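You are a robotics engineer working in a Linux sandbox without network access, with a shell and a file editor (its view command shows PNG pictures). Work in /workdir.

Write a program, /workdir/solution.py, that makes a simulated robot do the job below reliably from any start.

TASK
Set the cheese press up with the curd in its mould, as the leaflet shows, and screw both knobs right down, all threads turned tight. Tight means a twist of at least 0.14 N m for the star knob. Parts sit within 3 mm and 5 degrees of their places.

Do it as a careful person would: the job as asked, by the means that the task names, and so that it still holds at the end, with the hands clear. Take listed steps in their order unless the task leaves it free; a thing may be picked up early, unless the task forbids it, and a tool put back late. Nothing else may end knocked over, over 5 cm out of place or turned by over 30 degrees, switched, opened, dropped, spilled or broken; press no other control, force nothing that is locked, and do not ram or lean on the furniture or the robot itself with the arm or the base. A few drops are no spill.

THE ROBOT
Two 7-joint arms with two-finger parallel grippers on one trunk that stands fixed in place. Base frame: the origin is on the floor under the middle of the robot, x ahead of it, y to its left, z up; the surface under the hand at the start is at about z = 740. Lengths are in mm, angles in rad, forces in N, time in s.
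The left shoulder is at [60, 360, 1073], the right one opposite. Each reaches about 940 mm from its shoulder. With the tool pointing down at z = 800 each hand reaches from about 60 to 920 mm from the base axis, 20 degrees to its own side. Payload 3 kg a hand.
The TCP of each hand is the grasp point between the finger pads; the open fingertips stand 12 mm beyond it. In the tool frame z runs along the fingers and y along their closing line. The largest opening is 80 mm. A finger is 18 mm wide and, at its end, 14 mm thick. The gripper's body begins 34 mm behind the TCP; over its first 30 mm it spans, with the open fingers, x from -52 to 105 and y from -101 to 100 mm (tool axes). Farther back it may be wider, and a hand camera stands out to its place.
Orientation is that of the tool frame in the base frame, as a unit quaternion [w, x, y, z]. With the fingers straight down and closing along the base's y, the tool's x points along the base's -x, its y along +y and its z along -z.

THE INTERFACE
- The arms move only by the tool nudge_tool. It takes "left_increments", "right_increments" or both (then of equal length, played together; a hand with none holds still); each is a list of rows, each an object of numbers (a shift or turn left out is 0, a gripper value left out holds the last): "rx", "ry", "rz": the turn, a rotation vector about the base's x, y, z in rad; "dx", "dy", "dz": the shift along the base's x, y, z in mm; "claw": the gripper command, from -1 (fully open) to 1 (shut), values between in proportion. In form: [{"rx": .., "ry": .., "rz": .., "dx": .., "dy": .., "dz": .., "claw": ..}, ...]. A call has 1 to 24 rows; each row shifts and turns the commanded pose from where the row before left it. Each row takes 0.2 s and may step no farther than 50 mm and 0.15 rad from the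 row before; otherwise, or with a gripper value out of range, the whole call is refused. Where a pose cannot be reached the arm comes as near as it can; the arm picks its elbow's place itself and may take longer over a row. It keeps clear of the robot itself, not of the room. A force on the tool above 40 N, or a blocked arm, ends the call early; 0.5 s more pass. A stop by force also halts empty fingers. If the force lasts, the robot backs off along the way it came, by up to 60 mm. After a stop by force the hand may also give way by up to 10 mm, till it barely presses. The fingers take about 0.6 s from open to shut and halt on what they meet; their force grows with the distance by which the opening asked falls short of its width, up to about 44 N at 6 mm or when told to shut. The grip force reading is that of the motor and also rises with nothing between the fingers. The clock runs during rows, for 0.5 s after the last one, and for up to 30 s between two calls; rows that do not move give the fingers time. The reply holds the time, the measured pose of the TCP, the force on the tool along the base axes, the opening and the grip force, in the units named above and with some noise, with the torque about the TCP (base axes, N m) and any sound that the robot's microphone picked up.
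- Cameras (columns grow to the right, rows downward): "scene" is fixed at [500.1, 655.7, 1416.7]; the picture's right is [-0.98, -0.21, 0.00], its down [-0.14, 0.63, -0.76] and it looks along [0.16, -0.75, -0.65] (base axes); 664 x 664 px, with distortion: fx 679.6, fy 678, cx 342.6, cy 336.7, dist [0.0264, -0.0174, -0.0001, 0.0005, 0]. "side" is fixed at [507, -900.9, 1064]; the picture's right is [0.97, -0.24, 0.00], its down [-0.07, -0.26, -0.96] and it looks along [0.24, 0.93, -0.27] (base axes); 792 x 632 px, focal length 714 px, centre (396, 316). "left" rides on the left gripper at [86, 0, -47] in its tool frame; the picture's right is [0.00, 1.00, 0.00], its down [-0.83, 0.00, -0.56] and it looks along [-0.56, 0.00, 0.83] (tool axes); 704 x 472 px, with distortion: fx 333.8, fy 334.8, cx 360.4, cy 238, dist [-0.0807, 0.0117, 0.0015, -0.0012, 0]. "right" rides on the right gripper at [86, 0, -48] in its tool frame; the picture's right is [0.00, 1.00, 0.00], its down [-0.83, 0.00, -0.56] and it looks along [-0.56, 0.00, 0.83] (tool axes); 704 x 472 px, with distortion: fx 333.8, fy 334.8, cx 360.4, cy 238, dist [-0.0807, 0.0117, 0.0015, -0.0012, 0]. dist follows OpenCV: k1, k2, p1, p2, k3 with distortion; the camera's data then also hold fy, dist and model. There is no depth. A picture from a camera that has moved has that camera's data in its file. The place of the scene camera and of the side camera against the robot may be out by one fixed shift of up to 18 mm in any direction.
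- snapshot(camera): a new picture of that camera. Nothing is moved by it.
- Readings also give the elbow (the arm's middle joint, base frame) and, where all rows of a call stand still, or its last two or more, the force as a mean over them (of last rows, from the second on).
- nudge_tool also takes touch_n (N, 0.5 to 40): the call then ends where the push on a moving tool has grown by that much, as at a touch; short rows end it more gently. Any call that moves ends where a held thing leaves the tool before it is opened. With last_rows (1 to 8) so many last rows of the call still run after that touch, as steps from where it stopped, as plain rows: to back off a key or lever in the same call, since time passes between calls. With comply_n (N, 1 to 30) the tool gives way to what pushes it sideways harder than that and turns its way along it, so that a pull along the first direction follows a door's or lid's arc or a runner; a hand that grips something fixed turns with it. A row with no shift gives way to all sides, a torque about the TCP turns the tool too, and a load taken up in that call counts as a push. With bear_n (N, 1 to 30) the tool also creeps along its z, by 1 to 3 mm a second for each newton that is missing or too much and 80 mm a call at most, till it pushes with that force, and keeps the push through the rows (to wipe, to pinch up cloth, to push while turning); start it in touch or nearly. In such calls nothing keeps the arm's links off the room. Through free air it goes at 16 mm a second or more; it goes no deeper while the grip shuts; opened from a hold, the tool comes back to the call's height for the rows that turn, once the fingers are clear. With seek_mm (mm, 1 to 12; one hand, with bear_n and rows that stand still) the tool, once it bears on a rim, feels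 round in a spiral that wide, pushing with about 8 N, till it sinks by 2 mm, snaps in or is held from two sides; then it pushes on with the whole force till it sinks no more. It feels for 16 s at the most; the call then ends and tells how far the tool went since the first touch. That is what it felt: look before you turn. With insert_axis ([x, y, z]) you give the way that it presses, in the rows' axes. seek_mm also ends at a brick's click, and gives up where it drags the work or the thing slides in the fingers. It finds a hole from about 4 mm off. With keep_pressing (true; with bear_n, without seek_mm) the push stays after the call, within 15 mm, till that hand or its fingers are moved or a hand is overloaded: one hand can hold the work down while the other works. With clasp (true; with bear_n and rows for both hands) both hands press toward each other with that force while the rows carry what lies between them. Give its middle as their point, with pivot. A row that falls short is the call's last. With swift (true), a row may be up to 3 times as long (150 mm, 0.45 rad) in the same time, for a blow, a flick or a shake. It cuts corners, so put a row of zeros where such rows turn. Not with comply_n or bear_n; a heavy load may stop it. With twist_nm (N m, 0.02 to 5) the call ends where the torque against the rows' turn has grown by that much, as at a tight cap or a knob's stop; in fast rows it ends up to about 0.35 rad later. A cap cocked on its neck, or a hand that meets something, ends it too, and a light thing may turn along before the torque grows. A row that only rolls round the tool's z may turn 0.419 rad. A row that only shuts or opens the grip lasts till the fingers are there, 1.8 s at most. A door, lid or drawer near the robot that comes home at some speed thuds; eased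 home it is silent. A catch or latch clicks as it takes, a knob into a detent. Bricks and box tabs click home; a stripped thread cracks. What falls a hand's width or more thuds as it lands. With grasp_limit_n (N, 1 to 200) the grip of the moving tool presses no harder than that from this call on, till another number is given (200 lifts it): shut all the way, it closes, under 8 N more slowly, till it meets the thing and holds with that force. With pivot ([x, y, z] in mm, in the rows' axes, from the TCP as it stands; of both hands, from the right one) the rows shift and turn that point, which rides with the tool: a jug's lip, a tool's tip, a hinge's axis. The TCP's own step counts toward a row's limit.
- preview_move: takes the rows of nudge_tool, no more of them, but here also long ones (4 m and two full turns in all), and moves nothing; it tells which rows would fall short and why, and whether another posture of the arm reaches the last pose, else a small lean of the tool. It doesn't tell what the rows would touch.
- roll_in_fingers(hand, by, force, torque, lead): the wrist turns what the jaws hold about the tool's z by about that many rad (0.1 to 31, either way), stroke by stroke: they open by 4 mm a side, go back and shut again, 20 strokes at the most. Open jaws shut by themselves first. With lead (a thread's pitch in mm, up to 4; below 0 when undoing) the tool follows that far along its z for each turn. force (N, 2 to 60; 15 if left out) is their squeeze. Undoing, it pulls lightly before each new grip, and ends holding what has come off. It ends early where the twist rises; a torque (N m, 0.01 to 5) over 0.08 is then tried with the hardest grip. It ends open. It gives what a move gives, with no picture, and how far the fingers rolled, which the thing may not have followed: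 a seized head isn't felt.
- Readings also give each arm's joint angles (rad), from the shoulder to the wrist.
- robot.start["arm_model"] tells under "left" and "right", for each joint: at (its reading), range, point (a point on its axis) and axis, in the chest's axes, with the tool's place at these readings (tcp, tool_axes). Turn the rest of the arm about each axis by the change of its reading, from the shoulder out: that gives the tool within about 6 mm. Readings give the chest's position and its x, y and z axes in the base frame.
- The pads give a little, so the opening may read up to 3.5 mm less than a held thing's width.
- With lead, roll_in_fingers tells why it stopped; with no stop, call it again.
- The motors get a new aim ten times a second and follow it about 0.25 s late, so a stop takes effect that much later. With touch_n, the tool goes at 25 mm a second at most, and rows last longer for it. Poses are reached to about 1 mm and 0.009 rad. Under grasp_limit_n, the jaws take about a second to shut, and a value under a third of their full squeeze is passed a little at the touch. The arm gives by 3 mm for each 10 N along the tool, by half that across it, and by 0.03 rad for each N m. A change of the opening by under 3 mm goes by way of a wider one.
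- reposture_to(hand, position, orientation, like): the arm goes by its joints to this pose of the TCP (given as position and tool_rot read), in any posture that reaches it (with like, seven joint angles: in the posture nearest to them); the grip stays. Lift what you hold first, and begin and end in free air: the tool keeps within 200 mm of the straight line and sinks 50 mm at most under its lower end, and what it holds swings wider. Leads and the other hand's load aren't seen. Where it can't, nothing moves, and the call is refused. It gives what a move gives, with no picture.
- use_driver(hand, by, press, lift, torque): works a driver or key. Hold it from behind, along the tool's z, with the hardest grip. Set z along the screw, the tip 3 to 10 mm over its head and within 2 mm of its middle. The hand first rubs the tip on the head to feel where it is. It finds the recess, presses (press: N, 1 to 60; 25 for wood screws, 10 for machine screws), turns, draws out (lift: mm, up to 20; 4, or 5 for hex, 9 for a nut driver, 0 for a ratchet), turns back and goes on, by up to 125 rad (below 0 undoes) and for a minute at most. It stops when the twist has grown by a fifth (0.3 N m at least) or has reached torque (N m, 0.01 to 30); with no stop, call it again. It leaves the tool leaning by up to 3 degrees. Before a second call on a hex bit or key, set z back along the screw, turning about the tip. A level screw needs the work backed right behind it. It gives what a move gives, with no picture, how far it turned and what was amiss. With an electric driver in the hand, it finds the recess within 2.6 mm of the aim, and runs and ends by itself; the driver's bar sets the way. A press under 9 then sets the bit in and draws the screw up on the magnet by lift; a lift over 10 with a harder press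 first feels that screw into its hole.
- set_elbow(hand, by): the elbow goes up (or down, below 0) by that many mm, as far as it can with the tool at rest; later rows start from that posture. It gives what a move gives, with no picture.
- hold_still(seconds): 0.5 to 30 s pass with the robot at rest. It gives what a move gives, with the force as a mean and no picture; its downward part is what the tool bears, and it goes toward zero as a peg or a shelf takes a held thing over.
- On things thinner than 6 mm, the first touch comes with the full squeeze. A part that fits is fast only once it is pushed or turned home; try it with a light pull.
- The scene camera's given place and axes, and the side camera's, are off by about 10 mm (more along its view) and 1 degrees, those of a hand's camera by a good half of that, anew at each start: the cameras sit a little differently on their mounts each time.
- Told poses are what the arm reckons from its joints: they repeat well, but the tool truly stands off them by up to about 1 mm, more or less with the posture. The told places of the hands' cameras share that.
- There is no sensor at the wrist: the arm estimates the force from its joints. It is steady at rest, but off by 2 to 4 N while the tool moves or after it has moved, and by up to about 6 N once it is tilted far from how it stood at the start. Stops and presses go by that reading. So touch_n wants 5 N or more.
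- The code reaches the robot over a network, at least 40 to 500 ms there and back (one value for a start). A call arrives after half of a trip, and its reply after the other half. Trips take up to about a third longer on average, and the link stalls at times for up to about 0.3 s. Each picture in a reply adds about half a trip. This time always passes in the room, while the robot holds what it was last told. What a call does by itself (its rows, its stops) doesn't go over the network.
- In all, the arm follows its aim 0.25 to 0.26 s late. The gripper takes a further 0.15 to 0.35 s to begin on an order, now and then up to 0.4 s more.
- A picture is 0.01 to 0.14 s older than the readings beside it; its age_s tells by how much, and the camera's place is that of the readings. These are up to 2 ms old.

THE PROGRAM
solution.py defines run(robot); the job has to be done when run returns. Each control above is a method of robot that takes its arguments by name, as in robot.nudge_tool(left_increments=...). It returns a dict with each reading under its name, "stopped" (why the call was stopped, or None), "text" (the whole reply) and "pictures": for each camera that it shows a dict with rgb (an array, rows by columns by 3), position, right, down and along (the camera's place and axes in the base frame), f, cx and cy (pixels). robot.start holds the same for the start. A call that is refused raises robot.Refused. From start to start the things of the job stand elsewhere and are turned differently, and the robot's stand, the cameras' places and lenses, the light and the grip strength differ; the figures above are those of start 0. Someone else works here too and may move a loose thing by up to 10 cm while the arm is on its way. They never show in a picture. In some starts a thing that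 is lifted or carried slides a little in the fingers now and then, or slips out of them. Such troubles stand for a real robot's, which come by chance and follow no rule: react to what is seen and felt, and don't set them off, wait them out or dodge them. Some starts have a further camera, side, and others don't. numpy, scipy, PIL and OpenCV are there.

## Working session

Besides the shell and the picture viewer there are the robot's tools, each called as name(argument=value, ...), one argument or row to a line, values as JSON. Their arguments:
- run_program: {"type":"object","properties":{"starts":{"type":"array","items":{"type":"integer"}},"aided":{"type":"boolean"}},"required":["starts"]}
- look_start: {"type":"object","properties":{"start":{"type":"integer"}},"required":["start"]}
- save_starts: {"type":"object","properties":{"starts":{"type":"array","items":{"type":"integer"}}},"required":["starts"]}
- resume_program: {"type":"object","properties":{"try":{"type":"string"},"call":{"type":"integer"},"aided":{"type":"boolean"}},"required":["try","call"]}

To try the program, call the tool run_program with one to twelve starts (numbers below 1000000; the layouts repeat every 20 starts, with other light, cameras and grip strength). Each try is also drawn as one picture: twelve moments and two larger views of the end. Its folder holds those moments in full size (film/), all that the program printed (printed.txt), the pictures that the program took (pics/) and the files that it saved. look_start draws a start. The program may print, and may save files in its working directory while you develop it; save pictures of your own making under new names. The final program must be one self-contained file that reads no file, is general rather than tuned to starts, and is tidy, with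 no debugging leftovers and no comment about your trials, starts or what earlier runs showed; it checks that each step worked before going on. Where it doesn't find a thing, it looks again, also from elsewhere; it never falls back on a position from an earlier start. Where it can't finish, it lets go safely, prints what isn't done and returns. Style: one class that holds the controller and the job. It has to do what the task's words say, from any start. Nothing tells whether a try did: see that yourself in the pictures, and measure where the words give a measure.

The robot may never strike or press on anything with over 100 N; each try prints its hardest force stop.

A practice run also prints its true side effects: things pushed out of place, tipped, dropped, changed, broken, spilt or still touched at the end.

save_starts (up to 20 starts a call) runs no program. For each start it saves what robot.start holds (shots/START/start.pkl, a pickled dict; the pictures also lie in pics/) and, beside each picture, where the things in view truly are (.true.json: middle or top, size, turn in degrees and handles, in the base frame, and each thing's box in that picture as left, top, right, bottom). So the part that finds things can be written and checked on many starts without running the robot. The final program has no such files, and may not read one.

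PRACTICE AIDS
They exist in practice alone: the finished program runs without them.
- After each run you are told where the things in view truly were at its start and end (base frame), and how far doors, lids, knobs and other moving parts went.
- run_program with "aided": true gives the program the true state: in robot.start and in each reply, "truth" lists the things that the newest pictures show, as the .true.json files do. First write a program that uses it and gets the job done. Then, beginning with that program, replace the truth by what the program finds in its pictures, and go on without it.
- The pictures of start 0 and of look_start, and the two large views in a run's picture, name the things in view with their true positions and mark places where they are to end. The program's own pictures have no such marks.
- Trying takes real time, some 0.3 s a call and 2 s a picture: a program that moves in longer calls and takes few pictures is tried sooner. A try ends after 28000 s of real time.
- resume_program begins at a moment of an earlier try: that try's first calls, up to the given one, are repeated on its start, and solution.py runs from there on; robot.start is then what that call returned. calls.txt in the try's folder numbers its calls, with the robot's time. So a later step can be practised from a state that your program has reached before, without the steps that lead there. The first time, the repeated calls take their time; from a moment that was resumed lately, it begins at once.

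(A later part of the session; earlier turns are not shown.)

```bash
cd /workdir && cat src/e_plan.py
```

```text
# ---------------------------------------------------------------- reach, clearance, grips and paths

SHOULDERS = {"left": np.array([60.0, 360.0, 1073.0]), "right": np.array([60.0, -360.0, 1073.0])}
SIDES = {"left": 1, "right": -1}
DOWN = turn(math.pi * Y)
UPPER_ARM, LOWER_ARM, LONGEST_STRETCH = 326.6, 392.8, 712.0
ROLL_RANGE = (-3.648, 2.077)
MAP_CORNER, MAP_SIZE = np.array([380, -800]), np.array([820, 1600])
MARGINS = (2, 4, 7, 11, 17, 26, 40)


def lattice(xs, ys, zs):
    return np.array(list(itertools.product(xs, ys, zs)), float)


# Points on the hand's body in the tool's frame: palm, flanks, the box, the camera, its stalk and the last link.
HAND = np.vstack([
    lattice(steps(-32, 32, 11), steps(-101, 101, 11), [-34]), lattice([-32, 32], steps(-101, 101, 11), [-56, -80, -102]),
    lattice(steps(-32, 32, 11), [-101, 101], [-100]), lattice([-25, 25], steps(-97, 75, 12), [-124, -147]),
    lattice([-52, -42], steps(-20, 20, 11), [-39, -60, -82]), lattice(steps(73, 106, 11), steps(-17, 17, 12), [-36, -75]),
    lattice(steps(40, 68, 10), [-8, 8], [-52, -85]), *[circle(49, -z, gap=13)[:, :3] for z in (100, 130, 160, 190)]])
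# Points on the wrist, from its middle: toward the hand, along the tool, and toward the arm's inner side.
WRIST = np.vstack([*[circle(52, z, gap=14)[:, :3] for z in steps(-56, 114, 15)], circle(40, 130, gap=14)[:, :3],
                   lattice([20, 35, 50], [52], steps(-48, 48, 16))])
WRIST = WRIST[WRIST[:, 1] > -36]
# Points on the forearm: toward the inner side, across, and back from the wrist.
FOREARM = np.vstack([circle(54, back, inner, gap=17)[:, :3] for back in steps(35, 300, 22)
                     for inner in {max(0, 76 - 0.29 * back), 0}])


def finger_points(opening):
    """Points on the ends of the fingers and of their shoulders, in the tool's frame."""
    return np.vstack([lattice(steps(low[0], high[0], 4.5), steps(low[1], high[1], 4.7), [high[2]])
                      for low, high in fingers(opening).boxes])


def corner(a, b, opposite):
    """The angle between two sides of a triangle."""
    return np.arccos(np.clip((a ** 2 + b ** 2 - opposite ** 2) / (2 * a * b), -1, 1))


def posture(hand, tools):
    """How an arm stands, elbow up, for each of these tool poses."""
    axis = tools[:, :3, 2]
    hub = tools[:, :3, 3] - 207 * axis - SHOULDERS[hand]
    forearm = unit(unit(hub) - 0.5 * Z)
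    for _ in range(4):
        ahead = unit(forearm - (forearm * axis).sum(1, keepdims=True) * axis)
        wrist = hub - 88 * ahead
        stretch = np.linalg.norm(wrist, axis=1, keepdims=True)
        slope = np.arcsin(wrist[:, 2:] / stretch) - corner(stretch, LOWER_ARM, UPPER_ARM) - 0.212
        forearm = np.cos(slope) * unit(wrist * (1, 1, 0)) + np.sin(slope) * Z
    roll = SIDES[hand] * np.arctan2(-(ahead * tools[:, :3, 1]).sum(1), -(ahead * tools[:, :3, 0]).sum(1))
    roll = np.where(roll > sum(ROLL_RANGE) / 2 + math.pi, roll - 2 * math.pi, roll)
    return Record(wrist=wrist + SHOULDERS[hand], stretch=stretch[:, 0], ahead=ahead, forearm=forearm, roll=roll,
                  inner=SIDES[hand] * np.cross(axis, ahead), flex=np.arccos(np.clip((forearm * axis).sum(1), -1, 1)))


def joint_angles(hand, tool):
    """The angles of that posture for one tool pose."""
    arm, side = posture(hand, tool[None]), SIDES[hand]
    wrist, stretch = arm.wrist[0] - SHOULDERS[hand], arm.stretch[0]
    elbow_hinge, wrist_hinge = unit(np.cross(Z, wrist)), -side * arm.inner[0]
    twist = math.atan2(np.cross(elbow_hinge, wrist_hinge) @ arm.forearm[0], elbow_hinge @ wrist_hinge)
    angles = (-side * math.atan2(wrist[1], wrist[0]), angle_between(Z, wrist) - corner(stretch, UPPER_ARM, LOWER_ARM) - 0.255,
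              0, math.pi + 0.467 - corner(UPPER_ARM, LOWER_ARM, stretch), -side * twist, arm.flex[0], arm.roll[0])
    return [float(angle) for angle in angles]


def strain(hand, tools, slack=0.0):
    """A cost for each tool pose: low well within reach, endless beyond it or over at the other arm's side."""
    arm = posture(hand, tools)
    spare = np.minimum(arm.roll - ROLL_RANGE[0], ROLL_RANGE[1] - arm.roll)
    lean = np.arccos(np.clip(-tools[:, 2, 2], -1, 1))
    cost = (np.maximum(arm.stretch - 675, 0) / 20) ** 2 + 4 * np.maximum(0.5 - spare, 0) + 0.6 * (lean / 0.35) ** 2
    fine = ((arm.stretch < LONGEST_STRETCH + 1.5 * slack) & (np.minimum(spare, arm.flex - 0.1) > 0.2 - 0.03 * slack)
            & (lean < 1.0 + 0.03 * slack) & (tools[:, 1, 3] * SIDES[hand] > -260 - 3 * slack))
    return np.where(fine, cost + 0.05 * np.abs(arm.roll), math.inf)


def map_cells(points):
    cells = np.clip((points[..., :2] - MAP_CORNER + 0.5).astype(np.int32), 0, MAP_SIZE - 1)
    return cells[..., 0] * MAP_SIZE[1] + cells[..., 1]


def relief(things, snags=(), slack=0.0):
    """The scene to plan in: a height map of the things for each margin by which they are widened,
    the tool poses that went wrong before, and the slack by which limits may be passed."""
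    heights = np.full(MAP_SIZE.prod(), TABLE, np.float32)
    for thing in things:
        points = carry(thing.pose, SHAPES[thing.kind].skin)
        np.maximum.at(heights, map_cells(points), points[:, 2].astype(np.float32))
    maps = [heights.reshape(MAP_SIZE)]
    for growth in np.diff(MARGINS, prepend=0):
        maps.append(cv2.dilate(maps[-1], cv2.getStructuringElement(cv2.MORPH_ELLIPSE, (2 * growth + 1,) * 2)))
    return Record(maps=[heights.ravel() for heights in maps[1:]], snags=snags, slack=slack)


def spread_out(tools, points):
    return points.astype(np.float32) @ tools[:, :3, :3].transpose(0, 2, 1).astype(np.float32) + tools[:, None, :3, 3]


def rises(scene, hand, tools, opening, load=None):
    """How far each tool pose would have to rise for the arm to clear everything, by ever wider margins."""
    arm = posture(hand, tools)
    wrists, forearms = (np.stack([*axes, arm.wrist], 2) for axes in (
        (arm.ahead, tools[:, :3, 2], arm.inner), (arm.inner, np.cross(arm.forearm, arm.inner), -arm.forearm)))
    groups = [(spread_out(tools, finger_points(opening)), 1.0, (0, 1, 2, 4)), (spread_out(tools, HAND), 4.0, (2, 3, 4, 5)),
              (spread_out(wrists, WRIST), 6.0, (3, 4, 5, 6)), (spread_out(forearms, FOREARM), 6.0, (3, 4, 5, 6))]
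    if load is not None:
        groups.append((spread_out(tools, load), 1.0, (0, 1, 2, 4)))
    needs = []
    for points, gap, levels in groups:
        cells = map_cells(points)
        needs.append([(scene.maps[level][cells] - points[..., 2]).max(1) + gap for level in levels])
    return np.max(needs, 0)


def raised(tools, heights):
    tools = np.array(tools)
    tools[..., 2, 3] += heights
    return tools


def judge(scene, hand, tools, opening, give, per_mm, headroom):
    """The cost of each tool pose and the rise that it needs, of which give is allowed.
    The arm must also reach the pose raised by the headroom."""
    cost = np.maximum(strain(hand, tools, scene.slack), strain(hand, raised(tools, headroom), scene.slack))
    rise, fine = np.zeros(len(tools)), np.flatnonzero(np.isfinite(cost))
    for some in np.array_split(fine, len(fine) // 400 + 1) if len(fine) else ():
        needs = np.maximum(rises(scene, hand, tools[some], opening)[:3], 0)
        options = per_mm * needs + 1.5 * (needs[:, None] < needs - 0.5).sum(1) + np.maximum(needs - give, 0)
        options[needs > give + scene.slack] = math.inf
        rise[some] = np.take_along_axis(needs, options.argmin(0)[None], 0)[0]
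        cost[some] += options.min(0)
    for snag in scene.snags:
        near = np.linalg.norm((tools - snag)[:, :2, 3], axis=1) < 25
        cost += 6 * (near & (np.linalg.norm((tools - snag)[:, :3, :3], axis=(1, 2)) < 0.6))
    return cost, rise


def handling(width, tips, seat, entry, drop=1.0, force=200.0, support="base"):
    """width: between the pads. tips: how far the fingertips stay over the part's underside.
    seat, entry: that underside's height over the base's, when home and when it first meets the press.
    drop: how far it may slide home after it is let go. support: what it is centred on."""
    return Record(width=width, tips=tips, seat=seat, entry=entry, drop=drop, force=force, support=support)


HANDLING = {
    "tray": handling(3, 4.5, 23.8, 31), "mould": handling(64, 36, 27.2, 33.5, support="tray"),
    "curd": handling(54, 35, 27.2, 91.2, 40, 4.0, "mould"), "follower": handling(16, 12, 75.7, 91.2, 8, support="mould"),
    "pusher": handling(35.6, 17, 83.1, 103.3, 8, support="follower"), "oak bar": handling(40, 3, 118.4, ROD_TOP, 52),
    "spring": handling(15.6, 14, 136.3, ROD_TOP, 22), "red bar": handling(24, 1.5, 166.4, ROD_TOP, 14),
    "collar": handling(22, 1.5, 178.1, ROD_TOP, 6), "knob": handling(34, 4.5, 196.7, ROD_TOP),
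}
KNOB_DOWN, PITCH, LOBE = 189.3, 1.25, math.pi / 3
FULL_CIRCLE = np.array([turn(angle * DEG * Z) for angle in range(0, 360, 10)])


def grip_pose(tips, lean):
    """The tool leaning about its closing line, its fingers' lowest point at height tips, its pads on the z axis."""
    pose = turn(lean * Y) @ DOWN
    lowest = carry(pose, finger_points(0))[:, 2].min()
    pads = carry(pose, (float(np.clip(-9 * lean, -4, 4)), 0, 7))
    return shift(-pads[0], 0, tips - lowest) @ pose


def grips_for(kind):
    """The ways to hold a part, as tool poses in its frame; their costs; whether each is central enough to fit it;
    and the turns about its axis that leave the part the same."""
    tips, found = HANDLING[kind].tips, []
    if kind == "tray":
        for angle, side, lean, shallow in itertools.product(range(-60, 241, 10), (-1, 1), range(-30, 31, 10), (0, 6)):
            site = turn(angle * DEG * Z) @ shift(50.5) @ turn(side * math.pi / 2 * Z)
            found.append((site @ grip_pose(tips + shallow, lean * DEG), 0.15 * shallow + abs(lean) / 30, True))
        turns = FULL_CIRCLE[:1]
    elif kind.endswith("bar"):
        for along, lean in itertools.product(range(-72, 73, 6), range(-36, 37, 6)):
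            found.append((shift(along) @ grip_pose(tips, lean * DEG), (along / 35) ** 2, abs(along) < 50))
        turns = FULL_CIRCLE[::18]
    else:
        found = [(grip_pose(tips, lean * DEG), 0.0, True) for lean in range(-42, 43, 6)]
        turns = FULL_CIRCLE
    poses, costs, central = (np.array(column) for column in zip(*found))
    camera_low = np.maximum(-poses[:, 2, 0], 0)
    alone = Record(kind=kind, pose=shift(780, 360, TABLE))
    opening = min(80, HANDLING[kind].width + (14 if kind == "tray" else 30))
    free = rises(relief([alone]), "left", alone.pose @ poses, opening)[0] < 0.5
    return Record(poses=poses[free], costs=(costs + (10 if kind == "spring" else 2) * camera_low)[free],
                  central=central[free], turns=turns)


GRIPS = {kind: grips_for(kind) for kind in PARTS}


def judge_turns(scene, hand, poses, grips, *limits):
    """The tool poses that hold a part at each of these poses with each grip, and their costs and rises."""
    tools = poses[:, None] @ grips[None]
    costs, needs = (values.reshape(tools.shape[:2]) for values in judge(scene, hand, tools.reshape(-1, 4, 4), *limits))
    return Record(tools=tools, costs=costs, rises=needs)


def best_turns(*choices):
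    """For each grip, the cheapest of those."""
    found = judge_turns(*choices)
    best = found.costs.argmin(0), np.arange(found.costs.shape[1])
    return Record(tools=found.tools[best], costs=found.costs[best], rises=found.rises[best])


def picks(scene, hand, kind, pose):
    """For each grip, the best way to take a part at this pose, with the fingers wide open or else less so."""
    how, best = HANDLING[kind], None
    poses = pose @ GRIPS[kind].turns[::6 if kind == "knob" else 1]
    give = float(np.clip(SHAPES[kind].height - how.tips - 4.5, 0, 7))
    for gap, extra in ((14 if kind == "tray" else 30 if kind.endswith("bar") else 20, 0.0), (9, 1.0)):
        opening = min(80, how.width + gap)
        found = best_turns(scene, hand, poses, GRIPS[kind].poses, opening, give, 0.5, 60)
        found.costs, found.openings = found.costs + extra + GRIPS[kind].costs, np.full(len(found.costs), opening)
        best = best or found
        better = found.costs < best.costs
        for key, values in vars(found).items():
            getattr(best, key)[better] = values[better]
    return best


def seatings(scene, hand, kind, seat, grips=None):
    """For each of these grips, or else of all, the best way to let a part go at its seat in the press."""
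    how = HANDLING[kind]
    found = best_turns(scene, hand, seat @ GRIPS[kind].turns, GRIPS[kind].poses if grips is None else grips,
                       how.width + 7, how.drop, 0.06, how.entry - how.seat + 14)
    if grips is None:
        found.costs[~GRIPS[kind].central] = math.inf
    return found


def set_downs(scene, hand, kind, spot, grips):
    """For each grip, the best way to set a part down on a free spot."""
    return best_turns(scene, hand, spot @ GRIPS[kind].turns, grips, min(80, HANDLING[kind].width + 12), 2.5, 0.5, 60)


def plan_strokes(scene, pose):
    """The hand and the grip that turn a knob at this pose best, and the angles between which its strokes run."""
    best, grips = Record(cost=math.inf), GRIPS["knob"].poses
    for hand in SIDES:
        costs = judge_turns(scene, hand, pose @ FULL_CIRCLE, grips, 48, 0.5, 0, 45).costs + GRIPS["knob"].costs
        for lobes in (1, 2, 3, 4):
            worst = np.max([np.roll(costs, -k, 0) for k in range(6 * lobes + 1)], 0) + 8 / lobes
            low, grip = np.unravel_index(worst.argmin(), worst.shape)
            if worst[low, grip] < best.cost:
                best = Record(cost=worst[low, grip], hand=hand, grip=grips[grip], low=low * 10 * DEG,
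                              high=low * 10 * DEG + lobes * LOBE + 1e-6)
    return best


def bare_ground(views, things):
    """A map of where the views show the bare table, or a board or a part lies."""
    seen = 0
    for view in views:
        image, weight = from_above(view, TABLE, AREA)
        seen = np.maximum(seen, likeness(log_colour(image) - view.table, "table") * (weight > 0.05))
    to_map = np.float32([[0, CELL, AREA[2] - MAP_CORNER[1]], [CELL, 0, AREA[0] - MAP_CORNER[0]]])
    bare = cv2.warpAffine(np.uint8(cv2.blur(seen, (5, 5)) > 0.25), to_map, tuple(int(n) for n in MAP_SIZE[::-1]))
    bare.ravel()[relief(things).maps[0] > TABLE + 1] = 1
    return cv2.morphologyEx(bare, cv2.MORPH_CLOSE, np.ones((15, 15), np.uint8)).ravel() > 0


def footprint(kind):
    skin = SHAPES[kind].skin
    return skin[::len(skin) // 300] * (1, 1, 0)


def free_spots(scene, kind, things, bare):
    """Poses at which a part would stand level on bare ground, with room round it."""
    outline, spots = footprint(kind), []
    angles = range(0, 360, 30) if kind == "tray" else range(0, 180, 15) if kind.endswith("bar") else [0]
    for x, y in itertools.product(range(570, 800, 20), range(-560, 561, 20)):
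        ground = ground_under(np.array([[x, y, TABLE]]), things)[0]
        if ground > TABLE + 10 or scene.maps[5][map_cells(np.array([x, y]))] > ground + 1.5:
            continue
        for angle in angles:
            pose = shift(x, y, ground) @ turn(angle * DEG * Z)
            cells = map_cells(carry(pose, outline))
            if (scene.maps[4][cells].max() < ground + 1.5 and bare[cells].mean() > 0.97
                    and ground_under(carry(pose, 1.1 * outline), things).min() == ground):
                spots.append(pose)
    return spots


def cheapest(taking, leaving):
    """The cheapest hand and grip, given each hand's ways to take a part and to leave it."""
    hand = min(taking, key=lambda hand: (taking[hand].costs + leaving[hand].costs).min())
    costs, take = taking[hand].costs + leaving[hand].costs, taking[hand]
    k = costs.argmin()
    return Record(cost=costs[k], hand=hand, tool=raised(take.tools[k], take.rises[k]), opening=take.openings[k], spot=None)


def plan_move(part, seat, others, bare, snags):
    """How to take a part: straight to its seat or, where that is much easier, first to a free spot."""
    kind, grips = part.kind, GRIPS[part.kind]
    scene, without = relief([part, *others], snags), relief(others, snags)
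    taking = {hand: picks(scene, hand, kind, part.pose) for hand in SIDES}
    seating = {hand: seatings(without, hand, kind, seat) for hand in SIDES}
    best = cheapest(taking, seating)
    first = min(taking, key=lambda hand: taking[hand].costs.min())
    second = min(seating, key=lambda hand: (seating[hand].costs + grips.costs).min())
    if best.cost < 7 or best.cost <= taking[first].costs.min() + (seating[second].costs + grips.costs).min() + 6:
        return best

    def rough_cost(spot):
        cost = np.linalg.norm((spot - part.pose)[:2, 3]) / 300
        for hand, ways in ((first, taking[first]), (second, seating[second])):
            tools = spot @ grips.turns[::len(grips.turns) // 6 + 1, None] @ grips.poses[np.argsort(ways.costs)[:3]]
            cost += min(50, strain(hand, tools.reshape(-1, 4, 4)).min())
        return cost

    for tried, spot in enumerate(sorted(free_spots(without, kind, others, bare), key=rough_cost)[:150:3]):
        if tried >= 12 and np.isfinite(best.cost):
            break
        leg = cheapest({first: taking[first]}, {first: set_downs(without, first, kind, spot, grips.poses)})
        leg.cost += 4 + cheapest({second: picks(without, second, kind, spot)}, seating).cost
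        if leg.cost < best.cost:
            best, leg.spot = leg, spot
    return best


def moved(things, change):
    return [Record(kind=thing.kind, pose=change @ thing.pose) for thing in things]


def pick_cost(part, others, snags):
    scene = relief([part, *others], snags)
    return min(picks(scene, hand, part.kind, part.pose).costs.min() for hand in SIDES)


def plan_drag(bar, others, bare, snags):
    """How to draw a bar along the ground, by pressing on it, to where it can be taken; None if there is no way."""
    scene, outline = relief(others, snags), carry(bar.pose, footprint(bar.kind))
    ground = ground_under(outline, others).max()
    hand = "left" if bar.pose[1, 3] > 0 else "right"
    tops = [shift(*carry(bar.pose, (along, 0, SHAPES[bar.kind].height))) for along in (-60, 0, 60)]
    leans = np.array([grip_pose(0, lean * DEG) for lean in range(0, 49, 6)])
    presses = judge_turns(scene, hand, np.vstack([top @ FULL_CIRCLE[::2] for top in tops]), leans, 4, 0, 0, 60)
    tool = presses.tools.reshape(-1, 4, 4)[presses.costs.argmin()]
    paths, seen = [[shift()]], {(0, 0)}
    for path in paths:
        there, = moved([bar], path[-1])
        if (len(path) > 2 and strain(hand, there.pose @ GRIPS[bar.kind].poses).min() < 2.5
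                and pick_cost(there, others, snags) < 6):
            return Record(hand=hand, tool=tool, path=path)
        for step in ((-1, 0), (0, -1), (0, 1), (-1, -1), (-1, 1)):
            place = tuple(np.rint(path[-1][:2, 3] / 12) + step)
            change = shift(*np.multiply(place, 12))
            cells = map_cells(carry(change, outline))
            if (place not in seen and len(path) < 30 and bare[cells].mean() > 0.9
                    and scene.maps[min(len(path) - 1, 2)][cells].max() < ground + 1.5
                    and np.isfinite(judge(scene, hand, (change @ tool)[None], 4, 0, 0, 40)[0][0])):
                seen.add(place)
                paths.append([*path, change])
    return None


def trailing(base, x, bearing):
    """How the base moves, step by step, while its rod at x is drawn at this bearing and its other end trails."""
    rod, outward = carry(base, (x, 0, 0)), np.sign(x) * base[:3, 0]
    pull, tail = carry(turn(bearing * Z), outward), rod - 210 * outward
    for distance in range(0, 181, 5):
        hitch = rod + distance * pull
        way = unit(hitch - tail)
        tail = hitch - 210 * way
        yield shift(*hitch) @ turn_between(outward, way) @ shift(*-rod)


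def plan_tow(press, rods, part, seat, others, bare, snags):
    """How to draw the press by one of these rods to where the part can be taken and fitted and both knobs
    can be turned, or at least to another place; None if it can't be moved."""
    base, scene = press[0].pose, relief([part, *others], snags)
    outline = carry(base, rectangle(109.8, 67.2, 0, 4.0)[:, :3])
    leans = np.array([grip_pose(ROD_TOP - 16, lean * DEG) for lean in range(-12, 25, 6)])

    def crowding(change):
        cells = map_cells(carry(change, outline))
        return (scene.maps[3][cells] > TABLE + 2).sum() + 5 * (scene.maps[0][cells] > TABLE + 2).sum() + (~bare[cells]).sum() / 6

    def hardship(change):
        things = [*moved(press, change), *others]
        around = relief(things, snags)
        costs = [pick_cost(part, things, snags),
                 min(seatings(around, hand, part.kind, change @ seat).costs.min() for hand in SIDES)]
        costs += [plan_strokes(around, change @ base @ shift(x, 0, KNOB_DOWN)).cost / 2 for x in rods]
        return np.minimum(costs, 25).sum()

    best = None
    for x, bearing in itertools.product(rods, range(-100, 101, 20)):
        path = list(itertools.takewhile(lambda change: crowding(change) <= crowding(shift()) + 1,
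                                        trailing(base, x, bearing * DEG)))
        for end in range(len(path) - 1, 3, -6):
            cost, stations = hardship(path[end]) + end / 15, np.array(path[end::-4] + path[:1]) @ base @ shift(x)
            for hand in SIDES if best is None or cost < best.cost else ():
                grips = (FULL_CIRCLE[::3, None] @ leans).reshape(-1, 4, 4)
                holds = judge_turns(scene, hand, stations, grips, 30, 0, 0, 45).costs.max(0) / 2
                if np.isfinite(holds.min()) and (best is None or cost + holds.min() < best.cost):
                    best = Record(cost=cost + holds.min(), hand=hand, x=x, grip=shift(x) @ grips[holds.argmin()],
                                  path=path[:end + 1])
    return best


def sweep(hand, start, goal, count):
    """Tool poses from start to goal: round the shoulder, and with a roll that the wrist's range allows."""
    ends = []
    for tool, roll in zip((start, goal), SIDES[hand] * posture(hand, np.array([start, goal])).roll):
        x, y, z = tool[:3, 3] - SHOULDERS[hand]
        bearing = math.atan2(y, x)
        local = turn(-bearing * Z) @ tool
        lean = turn_between(-Z, local[:3, 2])
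        twist = roll + wrap(heading(inverse(lean) @ local @ DOWN) - roll)
        ends.append(np.r_[bearing, math.hypot(x, y), z, twist, turn_vector(lean)])
    return np.array([shift(*SHOULDERS[hand]) @ turn(e[0] * Z) @ shift(e[1], 0, e[2]) @ turn(e[4:]) @ turn(e[3] * Z) @ DOWN
                     for e in np.linspace(*ends, count)])


def arch(heights):
    """The lowest line without a hollow that lies over these heights."""
    line_, places = np.array(heights, float), np.arange(len(heights))
    for a, b in itertools.combinations(places, 2):
        line_[a:b + 1] = np.maximum(line_[a:b + 1], np.interp(places[a:b + 1], (a, b), (heights[a], heights[b])))
    return line_


def route(scene, hand, start, goal, opening, load, floor):
    """Tool poses from over the start to over the goal, clear of everything, with nothing under the floor."""
    turning = np.ptp(posture(hand, np.array([start, goal])).roll) + angle_between(start[:3, 2], goal[:3, 2])
    tools = sweep(hand, start, goal, int(max(np.linalg.norm((goal - start)[:2, 3]) / 14, turning / 0.1)) + 2)
    lowest = finger_points(opening) if load is None else np.vstack([finger_points(opening), load])
    heights = np.full(len(tools), -math.inf)
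    heights[[0, -1]] = start[2, 3], goal[2, 3]
    for _ in range(5):
        need = np.maximum(rises(scene, hand, tools, opening, load)[3] + 12, floor - spread_out(tools, lowest)[..., 2].min(1))
        need = np.pad(tools[:, 2, 3] + need, 1, "edge")
        heights = arch(np.max([heights, need[:-2], need[1:-1], need[2:]], 0))
        tools[:, 2, 3] = heights
        excess = np.maximum(posture(hand, tools).stretch - LONGEST_STRETCH, 0)
        if excess.max() < 0.5:
            break
        tools[:, :3, 3] -= 1.1 * excess[:, None] * unit((tools[:, :3, 3] - SHOULDERS[hand]) * (1, 1, 0))
    return tools
```

```bash
cd /workdir && cat src/f_job.py src/z_debug.py; cat tmp/plan1.py tmp/e4.py
```

```text
# ---------------------------------------------------------------- the controller and the job

STEPS = [("tray", 0), ("mould", 0), ("curd", 0), ("follower", 0), ("pusher", 0), ("oak bar", 0),
         *[("spring", x) for x in RODS], ("red bar", 0), *[("collar", x) for x in RODS], *[("knob", x) for x in RODS]]
# Where the left hand's camera stands for the survey, its heading and its lean; the right one's are mirrored.
SURVEY = [((590, 10, 1090), 0.35, 0.3), ((600, 230, 1090), -0.6, 0.3), ((730, 300, 1040), 0.0, 0.12),
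          ((600, 460, 1090), 0.0, 0.3)]
PARKING = (490, 540, 1040)
PITCH = 1.5


def rows_through(poses, step, swing=0.14):
    """The rows that lead through these poses, none longer than step or turning more than swing."""
    rows = []
    for start, end in zip(poses, poses[1:]):
        change = difference(start, end)
        count = math.ceil(max(np.linalg.norm(change[:3]) / step, np.linalg.norm(change[3:]) / swing, 0.1))
        rows += [dict(zip(("dx", "dy", "dz", "rx", "ry", "rz"), map(float, change / count)))] * count
    return rows


def claw(opening):
    return {"claw": float(np.clip(1 - opening / 40, -1, 1))}


def sure(thing):
    return thing.share > 0.42 and thing.colour > 0.1


class CheesePress:
    """Drives the two arms and does the job. A step that goes wrong raises RuntimeError and is tried again."""

    def __init__(self, robot):
        self.robot, self.reading = robot, robot.start
        self.mounts, self.table_colours = {}, {}
        self.things, self.fitted = [], []
        self.base = self.bare = self.held = self.busy = None

    # ---- moving

    def tool(self, hand):
        w, *vector = self.reading[hand + "_tool_rot"]
        pose = shift(*self.reading[hand + "_position"])
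        pose[:3, :3] = Rotation.from_quat([*vector, w]).as_matrix()
        return pose

    def width(self, hand):
        return self.reading[hand + "_grip_width"]

    def play(self, hand, rows, **options):
        """Plays the rows and tells whether they ran to their end."""
        for first in range(0, len(rows), 24):
            self.reading = self.robot.nudge_tool(**{hand + "_increments": rows[first:first + 24]}, **options)
            if self.reading["stopped"]:
                return False
        return True

    def move(self, hand, *poses, step=30.0):
        if not self.play(hand, rows_through([self.tool(hand), *poses], step)):
            raise RuntimeError(f"the {hand} arm was stopped: {self.reading['stopped']}")

    def feel(self, hand, goal, step=5.0, force=8.0):
        """Moves slowly, stops at a touch, and tells whether the way was free."""
        return self.play(hand, rows_through([self.tool(hand), goal], step, 0.05), touch_n=force)

    def creep(self, hand, goal):
        if not self.feel(hand, goal, 10.0):
            raise RuntimeError(f"the {hand} hand met something: {self.reading['stopped']}")

    def open_to(self, hand, opening):
        self.play(hand, [claw(opening)])

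    def shut(self, hand, force):
        self.play(hand, [claw(0)], grasp_limit_n=force)

    def others(self, *parts):
        return [thing for thing in self.things if not any(thing is part for part in parts)]

    def travel(self, hand, goal):
        """Goes clear of everything to a pose straight over the goal, with the other arm out of the way."""
        if self.busy not in (None, hand):
            self.park(self.busy)
        self.busy = hand
        others, load = self.others(self.held and self.held.part), None
        if self.held:
            skin = SHAPES[self.held.part.kind].skin
            load = carry(self.held.grip, skin[::len(skin) // 400 + 1])
        loose = [SHAPES[thing.kind].height for thing in self.others(*self.fitted) if thing.kind in PARTS]
        floor = TABLE + 28 + max([30, *loose] if self.base else [ROD_TOP])
        tools = route(relief(others), hand, self.tool(hand), goal, self.width(hand), load, floor)
        self.move(hand, tools[0], *tools[2:-1:2], tools[-1])

    def park(self, hand):
        goal = shift(*PARKING * np.array([1, SIDES[hand], 1])) @ DOWN
        self.travel(hand, goal)
        self.busy = None

    # ---- looking

    def look(self, hand):
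        self.reading = self.robot.hold_still(seconds=0.5)
        picture = self.robot.snapshot(camera=hand)["pictures"][hand]
        view = make_view(hand, picture, self.reading[hand + "_position"], self.width(hand) + bool(self.held))
        if hand in self.mounts:
            view.camera, view.table = view.tool @ self.mounts[hand], self.table_colours[hand]
        return view

    def sweep_table(self, hand):
        """Pictures of that hand's half of the table."""
        views, side = [], SIDES[hand]
        for (x, y, z), yaw, lean in SURVEY:
            axes = turn(side * yaw * Z) @ turn(lean * Y) @ DOWN
            self.travel(hand, shift(x, side * y, z) @ axes @ shift(*-CAMERA_MOUNT[:3, 3]))
            views.append(self.look(hand))
        return views

    def survey(self):
        """Finds every thing, and how the cameras sit on the hands."""
        views = []
        self.park("right")
        for hand in SIDES:
            own = self.sweep_table(hand)
            self.mounts[hand] = mount_from_pads(own)
            for view in own:
                view.camera = view.tool @ self.mounts[hand]
            self.table_colours[hand] = table_colour(own)
            for view in own:
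                view.table = self.table_colours[hand]
            views += own
        plans = {}
        for kind in (*GROUNDS, "leaflet", *PARTS):
            self.things += detect(kind, views, plans, PARTS.get(kind, 1), others=self.things)
        self.base = self.things[0]
        face_pins(self.base, views)
        self.mounts = adjust(views, self.mounts, [t for t in self.things if t.kind != "leaflet" and t.share > 0.5])
        for view in views:
            view.camera = view.tool @ self.mounts[view.hand]
        self.bare = bare_ground(views, self.things)

    def search(self, part):
        """Looks for a part that is not where it was, first with the nearer hand."""
        views, others = [], self.others(part)
        for hand in sorted(SIDES, key=lambda hand: -SIDES[hand] * part.pose[1, 3]):
            if self.busy:
                self.open_to(self.busy, 80)
            self.open_to(hand, 80)
            views += self.sweep_table(hand)
            for found in filter(sure, detect(part.kind, views, {}, 1, others=others)):
                part.pose = found.pose
                return
        raise RuntimeError(f"the {part.kind} is nowhere to be seen")

    def look_with_load(self, hand):
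        """A view, and from it how the held part now sits in the fingers."""
        view, held = self.look(hand), self.held
        grip, share = fit_held(view, held.part.kind, held.grip)
        held.part.pose = view.tool @ grip
        if share < 0.35:
            raise RuntimeError(f"the {held.part.kind} does not show in the fingers")
        held.grip, view.load = grip, [Record(kind=held.part.kind, pose=held.part.pose)]
        return view

    def support(self, kind):
        return next(thing for thing in (self.base, *self.fitted) if thing.kind == HANDLING[kind].support)

    def seat(self, kind, x):
        """The pose of a part at home in the press."""
        support = self.support(kind)
        under = HANDLING[support.kind].seat if support is not self.base else 0
        return shift(*carry(support.pose, (x, 0, HANDLING[kind].seat - under))) @ turn(heading(self.base.pose) * Z)

    def shift_press(self, pose):
        """Takes a new pose for the base, and carries the fitted parts along."""
        change = pose @ inverse(self.base.pose)
        for thing in (self.base, *self.fitted):
            thing.pose = change @ thing.pose

    def sight_press(self, views, kind, x):
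        """Measures where the press stands, and then the very thing that the part goes into or over."""
        pose, share = fit_standing(views, "base", self.base.pose, self.fitted, [1.5, 1.5, 0.7, 0.001, 0.001, 0.01])
        if share < 0.3:
            raise RuntimeError("the base does not show where it was")
        self.shift_press(shift(*pose[:3, 3]) @ turn(heading(pose) * Z))
        support = self.support(kind)
        if HANDLING[kind].entry == ROD_TOP:
            self.shift_press(fit_rod_tops(views, self.base.pose, [x] if x else RODS)[0])
        elif support is not self.base:
            support.pose = fit_standing(views, support.kind, support.pose, [self.base, *self.fitted[:-2]],
                                        [1, 1, 0.5, 0.001, 0.001, 0.01 * (support.kind == "tray")], 1)[0]

    # ---- taking and leaving parts

    def holding(self):
        hand, kind = self.held.hand, self.held.part.kind
        return -(10 if kind == "curd" else 4.5) < self.width(hand) - HANDLING[kind].width < 3.5 and self.width(hand) > 0.4

    def take(self, part, plan):
        """Looks at the part from close by and, if it lies as planned, takes it. Tells whether it did."""
        hand, planned, views = plan.hand, part.pose, []
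        self.travel(hand, raised(plan.tool, 75))
        self.open_to(hand, plan.opening)
        for height in (75, 42):
            tool = part.pose @ inverse(planned) @ plan.tool
            self.creep(hand, raised(tool, height))
            views.append(self.look(hand))
            found = settle(part.kind, part.pose, views, self.others(part))
            if not sure(found):
                self.search(part)
                return False
            part.pose = found.pose
            if np.abs(difference(planned, part.pose) / (5, 5, 4, 0.1, 0.1, 0.3)).max() > 1:
                return False
        tool = part.pose @ inverse(planned) @ plan.tool
        self.creep(hand, raised(tool, 35))
        self.creep(hand, tool)
        frame, local = clasped(part.kind, inverse(self.tool(hand)) @ part.pose)
        self.shut(hand, HANDLING[part.kind].force)
        self.held = Record(hand=hand, part=part, grip=frame @ local)
        if not self.holding():
            raise RuntimeError(f"the fingers missed the {part.kind}")
        self.move(hand, raised(self.tool(hand), 25), step=8)
        self.look_with_load(hand)
        return True

    def let_go(self, gap):
        held, hand = self.held, self.held.hand
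        held.part.pose, self.held = self.tool(hand) @ held.grip, None
        self.open_to(hand, HANDLING[held.part.kind].width + gap)

    def set_down(self, spot):
        """Puts the held part on a free spot."""
        hand, part = self.held.hand, self.held.part
        way = set_downs(relief(self.others(part)), hand, part.kind, spot, inverse(self.held.grip)[None])
        spot = way.tools[0] @ self.held.grip
        self.travel(hand, raised(way.tools[0], 30))
        self.creep(hand, raised(way.tools[0], 20))
        self.look_with_load(hand)
        self.feel(hand, raised(spot @ inverse(self.held.grip), way.rises[0] + 0.5), 3.0, 6.0)
        self.let_go(12)
        self.move(hand, raised(self.tool(hand), 35), step=12)

    def insert(self, x):
        """Brings the held part over its place, lines it up by sight and lowers it home."""
        hand, part = self.held.hand, self.held.part
        kind, how = part.kind, HANDLING[part.kind]
        maps = relief(self.others(part))
        way = seatings(maps, hand, kind, self.seat(kind, x), inverse(self.held.grip)[None])
        if not np.isfinite(way.costs[0]):
            raise RuntimeError(f"the {kind} can't be fitted the way it is held")
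        spin = inverse(self.seat(kind, x)) @ way.tools[0] @ self.held.grip

        def over(height, aside=(0, 0)):
            tool = raised(self.seat(kind, x) @ spin @ inverse(self.held.grip), height - how.seat)
            return nudged(tool, np.r_[aside @ unit(tool[:3, :2].T * (1, 1, 0)), 0, 0, 0])

        top = max(how.entry, how.seat + way.rises[0])
        stops = [(top + 45, (20, 55)), (top + 25, (20, -55))] if kind.endswith("bar") else [(top + 45, (0, 0))]
        self.travel(hand, over(*stops[0]))
        views = []
        if self.tool(hand)[2, 3] > over(*stops[0])[2, 3] + 25:
            views.append(self.look_with_load(hand))
            self.sight_press(views, kind, x)
        for stop in [*stops, (top + 9, (0, 0))]:
            self.move(hand, raised(over(*stop), max(0, self.tool(hand)[2, 3] - over(*stop)[2, 3])), step=15)
            self.creep(hand, over(*stop))
            views.append(self.look_with_load(hand))
            self.sight_press(views[-3:], kind, x)
        for _ in range(3):
            self.creep(hand, over(top + 4))
            rise = float(np.clip(rises(relief(self.others(part)), hand, over(how.seat)[None], how.width + 7)[1, 0],
                                 0.3 if kind in ("tray", "mould") else 1.2, way.rises[0] + 3))
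            goal = how.seat + (-3 if kind == "knob" else rise)
            if self.feel(hand, over(max(goal, how.entry - 8)), 2.0, 6.0):
                self.feel(hand, over(goal), 4.0)
            if self.tool(hand)[2, 3] < over(min(max(goal, how.seat) + 3, how.entry - 3))[2, 3]:
                return
            self.move(hand, raised(self.tool(hand), over(top + 7)[2, 3] - self.tool(hand)[2, 3]), step=10)
            views.append(self.look_with_load(hand))
            self.sight_press(views[-3:], kind, x)
        raise RuntimeError(f"the {kind} does not go in")

    def check_seated(self, hand, part, x):
        """Backs off and looks whether the part sits at its place."""
        kind = part.kind
        self.creep(hand, raised(self.tool(hand), 35))
        views = [self.look(hand)]
        seat = raised(self.seat(kind, x), -17 * (kind == "knob"))
        seat = shift(*seat[:3, 3]) @ turn(heading(part.pose) * Z)
        spin = 0 if kind in ROUND else 0.02
        pose, share = fit_standing(views, kind, seat, [self.base, *self.fitted], [1, 1, 1.5, 0.01, 0.01, spin])
        part.pose, part.share = pose, share
        self.fitted.append(part)

    def swing(self, hand, axis, angle, sink, pace, **options):
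        """Turns the tool about the upright line through axis while it sinks. Gives the angle that it made."""
        start = self.tool(hand)
        shares = np.linspace(0, 1, math.ceil(abs(angle) / pace) + 1)
        self.play(hand, rows_through(raised(swung(start, axis, angle * shares), -sink * shares), 20, pace + 0.01),
                  swift=pace > 0.14, **options)
        return angle + wrap(turn_vector(self.tool(hand) @ inverse(start))[2] - angle)

    def screw_down(self, x):
        hand, part = self.held.hand, self.held.part
        axis = self.seat("knob", x)[:3, 3]
        first, stroke = stroke_range(relief(self.others(part, self.base)), hand, self.tool(hand), axis, 18)
        _log("   stroke", first / DEG, stroke / DEG)
        home, turned, angle = self.tool(hand), 0.0, first
        home[2, 3] += 1
        self.held = None

        def say(tag):
            r = self.reading
            _log("     ", tag, f"{turned / 6.283:.2f}", r[hand + "_position"], "F", r[hand + "_contact_force"], "T", r[hand + "_ft_torque"], "w", r[hand + "_grip_width"], r[hand + "_grip_force"], r["stopped"])
< truncated lines 316-329 >
            self.move(hand, nudged(self.tool(hand), np.r_[difference(self.tool(hand), goal)[:3], 0, 0, 0]))
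            self.shut(hand, 15)
            say("shut  ")
        self.held = Record(hand=hand, part=part, grip=inverse(self.tool(hand)) @ raised(self.seat("knob", x), -PITCH * turned / 2 / math.pi))

    def fit_part(self, kind, x):
        """One attempt at a step, or at a leg of it. Tells whether the step is done."""
        seat = self.seat(kind, x)
        if not self.held:
            part = min((thing for thing in self.others(*self.fitted) if thing.kind == kind),
                       key=lambda thing: np.linalg.norm((thing.pose - seat)[:2, 3]))
            plan = plan_move(part, seat, self.others(part), self.bare)
            if not np.isfinite(plan.cost):
                raise RuntimeError(f"there is no way to take the {kind}")
            if not self.take(part, plan):
                return False
            if plan.spot is not None:
                self.set_down(plan.spot)
                return False
        hand, part = self.held.hand, self.held.part
        self.insert(x)
        if kind == "knob":
            self.screw_down(x)
        self.let_go(7)
        self.check_seated(hand, part, x)
        return True

    def recover(self):
        if self.held and not self.holding():
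            part, self.held = self.held.part, None
            self.search(part)

    def run(self):
        self.survey()
        for kind, x in STEPS:
            setbacks = 0
            while True:
                try:
                    if self.fit_part(kind, x):
                        break
                except RuntimeError as trouble:
                    print("Setback:", trouble)
                    setbacks += 1
                    if setbacks > 2:
                        return
                    self.recover()
        self.park(self.busy)


def run(robot):
    CheesePress(robot).run()


# ---------------------------------------------------------------- practice only
import pickle, time, traceback, copy, base64, zlib
np.set_printoptions(suppress=True, precision=2, linewidth=220)
_LOG = open("log.txt", "w")
_D = Record(calls=0, job=None, looks=[], t0=time.process_time())


def _log(*a):
    print(f"[{_D.calls}]", *a, file=_LOG, flush=True)


def _fmt(pose):
    return f"{pose[:3, 3].round(1)} h{heading(pose) / DEG:.1f} t{angle_between(pose[:3, 2], Z) / DEG:.1f}"


def _dif(a, b):
    d = difference(a, b)
    return f"{d[:3].round(2)}{(d[3:] / DEG).round(1)}"


class _Spy:
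    def __init__(self, robot):
        self.robot, self.start = robot, robot.start

    def __getattr__(self, name):
        def call(**k):
            r = getattr(self.robot, name)(**k)
            _D.calls += 1
            extra = [l for l in r.get("text", "").split("\n") if not l.startswith(("left", "right", "chest", "time"))]
            if name not in ("snapshot",) and (r.get("stopped") or any("heard" in l for l in extra)):
                h = "left" if "left_increments" in k or k.get("hand") == "left" else "right"
                _log("  !", name, r.get("stopped"), [l for l in extra if "heard" in l], r[h + "_position"], "F", r[h + "_contact_force"], "w", r[h + "_grip_width"])
            return r
        return call


def _wrapf(name, say):
    f = globals()[name]

    def g(*a, **k):
        r = f(*a, **k)
        _log("   ", name, say(r, *a, **k))
        return r
    globals()[name] = g


def _wrapm(name, before=None, after=None):
    f = getattr(CheesePress, name)

    def g(self, *a, **k):
        if before:
            before(self, *a, **k)
        r = f(self, *a, **k)
        if after:
            after(self, r, *a, **k)
        return r
    setattr(CheesePress, name, g)


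def _state(self):
    return copy.deepcopy({k: v for k, v in vars(self).items() if k not in ("robot", "reading", "bare")})


def _looked(self, view, hand):
    _D.looks.append(dict(call=_D.calls, view={k: v for k, v in vars(view).items() if k != "image"}, state=_state(self)))


def _arrived(self, r, hand, *poses, **k):
    e = difference(poses[-1], self.tool(hand))
    if (np.linalg.norm(e[:3]) > 2 or np.linalg.norm(e[3:]) > 0.02) and not self.reading["stopped"]:
        a = posture(hand, poses[-1][None])
        _log("  short", hand, _dif(poses[-1], self.tool(hand)), "goal", poses[-1][:3, 3], "stretch", a.stretch, "roll", a.roll, "q", self.reading[hand + "_joint angles"])


def _surveyed(self, r):
    for t in self.things:
        _log("   ", t.kind, _fmt(t.pose), f"{t.share:.2f} {t.colour:.2f}")
    for h, m in self.mounts.items():
        _log("   ", h, _dif(CAMERA_MOUNT, m))
    cv2.imwrite("bare.png", self.bare.reshape(MAP_SIZE).astype(np.uint8) * 255)


_settle = settle
_wrapf("fit_held", lambda r, view, kind, grip: f"{kind} {r[1]:.2f} {_dif(grip, r[0])}")
_wrapf("fit_standing", lambda r, views, kind, pose, *a, **k: f"{kind} n{len(views)} {r[1]:.2f} {_dif(pose, r[0])}")
_wrapf("fit_rod_tops", lambda r, views, base, rods: f"{r[1]:.2f} {_dif(base, r[0])}")
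_wrapf("plan_move", lambda r, part, *a, **k: f"{part.kind} {r.hand} cost {r.cost:.1f} lean {math.asin(np.clip((inverse(part.pose) @ r.tool)[2, 0], -1, 1)) / DEG:.0f} open {r.opening} spot {None if r.spot is None else _fmt(r.spot)}")
_wrapf("detect", lambda r, kind, *a, **k: f"{kind} " + "; ".join(f"{_fmt(t.pose)} {t.share:.2f} {t.colour:.2f}" for t in r)) if False else None
_wrapf("sure", lambda r, t: f"{t.kind} {_fmt(t.pose)} {t.share:.2f} {t.colour:.2f} {r}")
_wrapm("look", after=_looked)
_wrapm("move", after=_arrived)
_wrapm("feel", after=lambda self, r, hand, goal, *a, **k: _arrived(self, r, hand, goal))
_wrapm("survey", after=_surveyed)
_wrapm("shut", after=lambda self, r, hand, force: _log("    shut w", self.width(hand), "g", self.reading[hand + "_grip_force"]))
_wrapm("let_go", before=lambda self, gap: _log("    let go", _fmt(inverse(self.base.pose) @ self.tool(self.held.hand) @ self.held.grip), "F", self.reading[self.held.hand + "_contact_force"]))
_wrapm("fit_part", before=lambda self, kind, x: (_log(f"== {kind} {x} t={self.reading['time']} cpu={time.process_time() - _D.t0:.0f}"), _D.looks.append(dict(call=_D.calls, state=_state(self)))))
_wrapm("insert", before=lambda self, x: _log("  insert"), after=lambda self, r, x: _D.looks.append(dict(call=_D.calls, state=_state(self))))
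_wrapm("search", before=lambda self, part, *a: _log("  search", part.kind))
_print = print


def print(*a, **k):
    if "file" not in k:
        _log("PRINT", *a)
    _print(*a, **k)


def run(robot):
    job = _D.job = CheesePress(_Spy(robot))
    try:
        _main(job) if "_main" in globals() else job.run()
    except BaseException:
        print(traceback.format_exc()[-1500:])
    finally:
        _log("end t", job.reading["time"], "cpu", time.process_time() - _D.t0)
        pickle.dump(dict(looks=_D.looks, bare=None if job.bare is None else np.packbits(job.bare)), open("looks.pkl", "wb"))
from fing import *
import time,sys
ORDER=[('tray',0),('mould',0),('curd',0),('follower',0),('pusher',0),('oak bar',0),('spring',-80),('spring',80),('red bar',0),('collar',-80),('collar',80),('knob',-80),('knob',80)]
def world(s):
    TP=tposes(s); sh={5:-100,3:-50,6:-50,11:-50,18:-100,7:100,13:100,14:200,15:100,8:50,10:50,19:50}.get(s,0)
    O=[Record(kind=k,pose=T) for k,T,t in TP if k not in PARTS]
    for t in O:
        if t.kind=='base': t.pose[2,3]=TABLE
    if not any(t.kind=='peg board' for t in O): O.append(Record(kind='peg board',pose=shift(750,-315+sh,740)@turn(-Z*math.pi/2)))
    if not any(t.kind=='square board' for t in O): O.append(Record(kind='square board',pose=shift(750,245+sh,740)))
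    O.append(Record(kind='leaflet',pose=shift(905 if s==8 else 919,{0:-62,1:-21,2:-12,3:-63,4:-35,5:-152,6:-83,7:65,8:39,9:-22,10:17,11:-83}.get(s,-30+sh),741)@RESTS['leaflet'][0].pose))
    G=list(O)
    for k,T,t in TP:
        if k in PARTS: O.append(Record(kind=k,pose=resting(k,RESTS[k][0],T,G,(0,0))))
    bare=np.ones(MAP_SIZE,bool); bare[:535-380]=0; bare[:,800+430+sh:]=0
    return O,bare.ravel()
def simulate(O,bare):
    base=[t for t in O if t.kind=='base'][0]; out=[]; done=[]; ok=True
    for k,x in ORDER:
        o=k[:3]+':'
        for it in range(6):
            seat=base.pose@shift(x,0,HANDLING[k].seat)
            part=min([t for t in O if t.kind==k and not any(t is d for d in done)],key=lambda t:np.linalg.norm(t.pose[:2,3]-seat[:2,3])); oth=[t for t in O if t is not part]
            p=plan_move(part,seat,oth,bare,[]); g=inverse(part.pose)@p.tool
            if k=='knob':
                st=plan_strokes(relief(oth),base.pose@shift(x,0,KNOB_DOWN))
                if not np.isfinite(st.cost): p.cost=math.inf
            if p.cost>24:
                d=k.endswith('bar') and pick_cost(part,oth,[])>15 and plan_drag(part,oth,bare,[])
                if d:
                    o+=f"DRAG{d.path[-1][:2,3].round()}n{len(d.path)}>"; part.pose=resting(k,RESTS[k][0],d.path[-1]@part.pose,oth,(0,0)); continue
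                press=[base,*done]
                w=plan_tow(press,[r for r in RODS if k!='knob' or r>=x],part,seat,[t for t in oth if not any(t is d for d in press)],bare,[])
                if w:
                    new=w.path[-1]@base.pose; o+=f"TOW{w.hand[0]}{w.cost:.0f}{(new-base.pose)[:2,3].round()}{heading(w.path[-1])/DEG:.0f}>"
                    for t in press: t.pose=w.path[-1]@t.pose
                    continue
                o+='STUCK'; ok=False; break
            o+=f"{p.hand[0].upper()}{p.cost:.0f}"+(f"<{math.asin(g[2,0])/DEG:.0f}" if abs(g[2,0])>.01 else '')
            if p.spot is None: break
            part.pose=p.spot; o+=f"@{p.spot[0,3]:.0f},{p.spot[1,3]:.0f}>"
        else: o+='LOOP'; ok=False
        if p.spot is None and np.isfinite(p.cost):
            w=seatings(relief(oth),p.hand,k,seat,g[None])
            if w.rises[0]>1 and k=='oak bar': o+=f"d{w.rises[0]:.0f}"
            if k=='knob': o+=f"({st.hand[0]}{st.cost:.0f}<{math.asin(st.grip[2,0])/DEG:.0f},{(st.high-st.low)/DEG:.0f})"
        part.pose=seat; done.append(part); out.append(o)
    return ok,' '.join(out)
if __name__=='__main__':
  for s in [int(a) for a in sys.argv[1:]] or range(20):
    t0=time.time(); ok,o=simulate(*world(s))
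    print(s,'%.0fs'%(time.time()-t0),o,flush=True)


def _say(job, hand, tag):
    r = job.reading
    a = posture(hand, job.tool(hand)[None])
    _log(tag, r[hand + "_position"], "F", r[hand + "_contact_force"], "T", r[hand + "_ft_torque"], "w", r[hand + "_grip_width"], r[hand + "_grip_force"],
         "q", r[hand + "_joint angles"], f"model roll {a.roll[0]:.2f} st {a.stretch[0]:.0f}", r["stopped"])


def _tow(job, x, d):
    hand = "right"
    base = job.base
    top = carry(base.pose, (x, 0, 0))
    maps = relief(job.others(base))
    grips = np.array([grip_pose(ROD_TOP - 20, l * DEG) for l in (-12, 0, 12)])
    w = best_turns(maps, hand, np.array([shift(*top) @ turn((heading(base.pose) + a) * Z) for a in (0, math.pi)]), grips, 30, 0, 0, 30)
    tool = w.tools[w.costs.argmin()]
    job.travel(hand, raised(tool, 60))
    _say(job, hand, "arrived")
    job.reading = job.robot.set_elbow(hand=hand, by=200)
    _say(job, hand, "elbow up")
    job.open_to(hand, 30)
    job.creep(hand, raised(tool, 45))
    v = [job.look(hand)]
    old = base.pose
    job.shift_press(fit_rod_tops(v, fit_standing(v, "base", base.pose, [], [1.5, 1.5, 0.7, 0.001, 0.001, 0.01])[0], [x])[0])
    tool = base.pose @ inverse(old) @ tool
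    job.creep(hand, tool)
    job.reading = job.robot.hold_still(seconds=1)
    _say(job, hand, "open")
    job.shut(hand, 200)
    job.reading = job.robot.hold_still(seconds=1)
    _say(job, hand, "shut")
    for k in range(5):
        job.play(hand, [{"dz": 1.0}] * 2)
        job.reading = job.robot.hold_still(seconds=1)
        _say(job, hand, f"lift {2 * k + 2}")
    job.look(hand)
    g = carry(base.pose, (x, 0, 0))[:2]
    t = carry(base.pose, (x - math.copysign(210, x), 0, 0))[:2]
    a0 = math.atan2(*(g - t)[::-1])
    poses, start = [], job.tool(hand)
    for k in range(1, 21):
        gk = g + np.array(d) * k / 20
        t = gk - 210 * unit(gk - t)
        a = wrap(math.atan2(*(gk - t)[::-1]) - a0)
        change = shift(*gk) @ turn(a * Z) @ shift(*-g)
        poses.append(change @ start)
    for half in (poses[:10], poses[10:]):
        job.play(hand, rows_through([job.tool(hand), *half], 6))
        _say(job, hand, "towed")
    job.play(hand, [{"dz": -2.0}] * 5)
    _say(job, hand, "down")
    job.open_to(hand, 30)
    job.move(hand, raised(job.tool(hand), 50), step=12)
    v = [job.look(hand)]
    pose, share = fit_standing(v, "base", change @ base.pose, [], [6, 6, 0.7, 0.001, 0.001, 0.08], 30, 0.7)
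    _log("predicted", _fmt(change @ base.pose), "found", _fmt(pose), share)
    base.pose = pose


def _drag(job, along, d):
    hand = "right"
    bar = next(t for t in job.things if t.kind == "oak bar")
    p = min((carry(bar.pose, (s * along, 0, 17.7)) for s in (-1, 1)), key=lambda p: p[0]) - (6, 0, 0)
    b = math.atan2(*(p - SHOULDERS[hand])[1::-1])
    tools = np.array([shift(*p) @ turn((b + a) * Z) @ grip_pose(0, l * DEG) for l in range(-48, 49, 6) for a in (0, math.pi)])
    cost = judge(relief(job.others(bar)), hand, tools, 2, 0, 0, 40)[0]
    tool = tools[cost.argmin()]
    _log("drag cost", cost.min(), _fmt(tool))
    job.travel(hand, raised(tool, 50))
    _say(job, hand, "arrived")
    job.reading = job.robot.set_elbow(hand=hand, by=200)
    _say(job, hand, "elbow up")
    job.open_to(hand, 30 if along == 0 else 4)
    job.creep(hand, raised(tool, 30))
    job.look(hand)
    job.feel(hand, raised(tool, -12), 2.0, 6.0)
    job.reading = job.robot.hold_still(seconds=1)
    _say(job, hand, "touch")
    job.look(hand)
    job.play(hand, [{"dx": d[0] / 20, "dy": d[1] / 20}] * 20, bear_n=8, insert_axis=[0, 0, -1])
    _say(job, hand, "dragged")
    job.look(hand)
    job.move(hand, raised(job.tool(hand), 50), step=12)
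    job.open_to(hand, 80)
    job.look(hand)


def _main(job):
    job.survey()
    x, y = job.base.pose[:2, 3]
    if abs(x - 651) < 5:
        _tow(job, -80 * np.sign(job.base.pose[0, 0]), (-10, 0))
        _tow(job, 80 * np.sign(job.base.pose[0, 0]), (30, 0))
    elif abs(y + 90) < 5:
        _tow(job, 80 * np.sign(job.base.pose[1, 0]), (-50, 60))
    elif abs(y - 12) < 5:
        _drag(job, 0, (-60, 0))
    else:
        _drag(job, 70, (-70, 20))
    hand = "right"
    job.travel(hand, shift(800, -420, 900) @ turn(-15 * DEG * Y) @ DOWN)
    _say(job, hand, "far")
    job.reading = job.robot.set_elbow(hand=hand, by=200)
    _say(job, hand, "elbow up")
    job.move(hand, raised(job.tool(hand), -60))
    _say(job, hand, "lower")
    job.move(hand, shift(700, -100, 1000) @ turn(1.2 * Z) @ DOWN)
    _say(job, hand, "moved")
    job.reading = job.robot.set_elbow(hand=hand, by=200)
    _say(job, hand, "elbow up")
    _log(job.reading["text"])
    job.park(job.busy)
```

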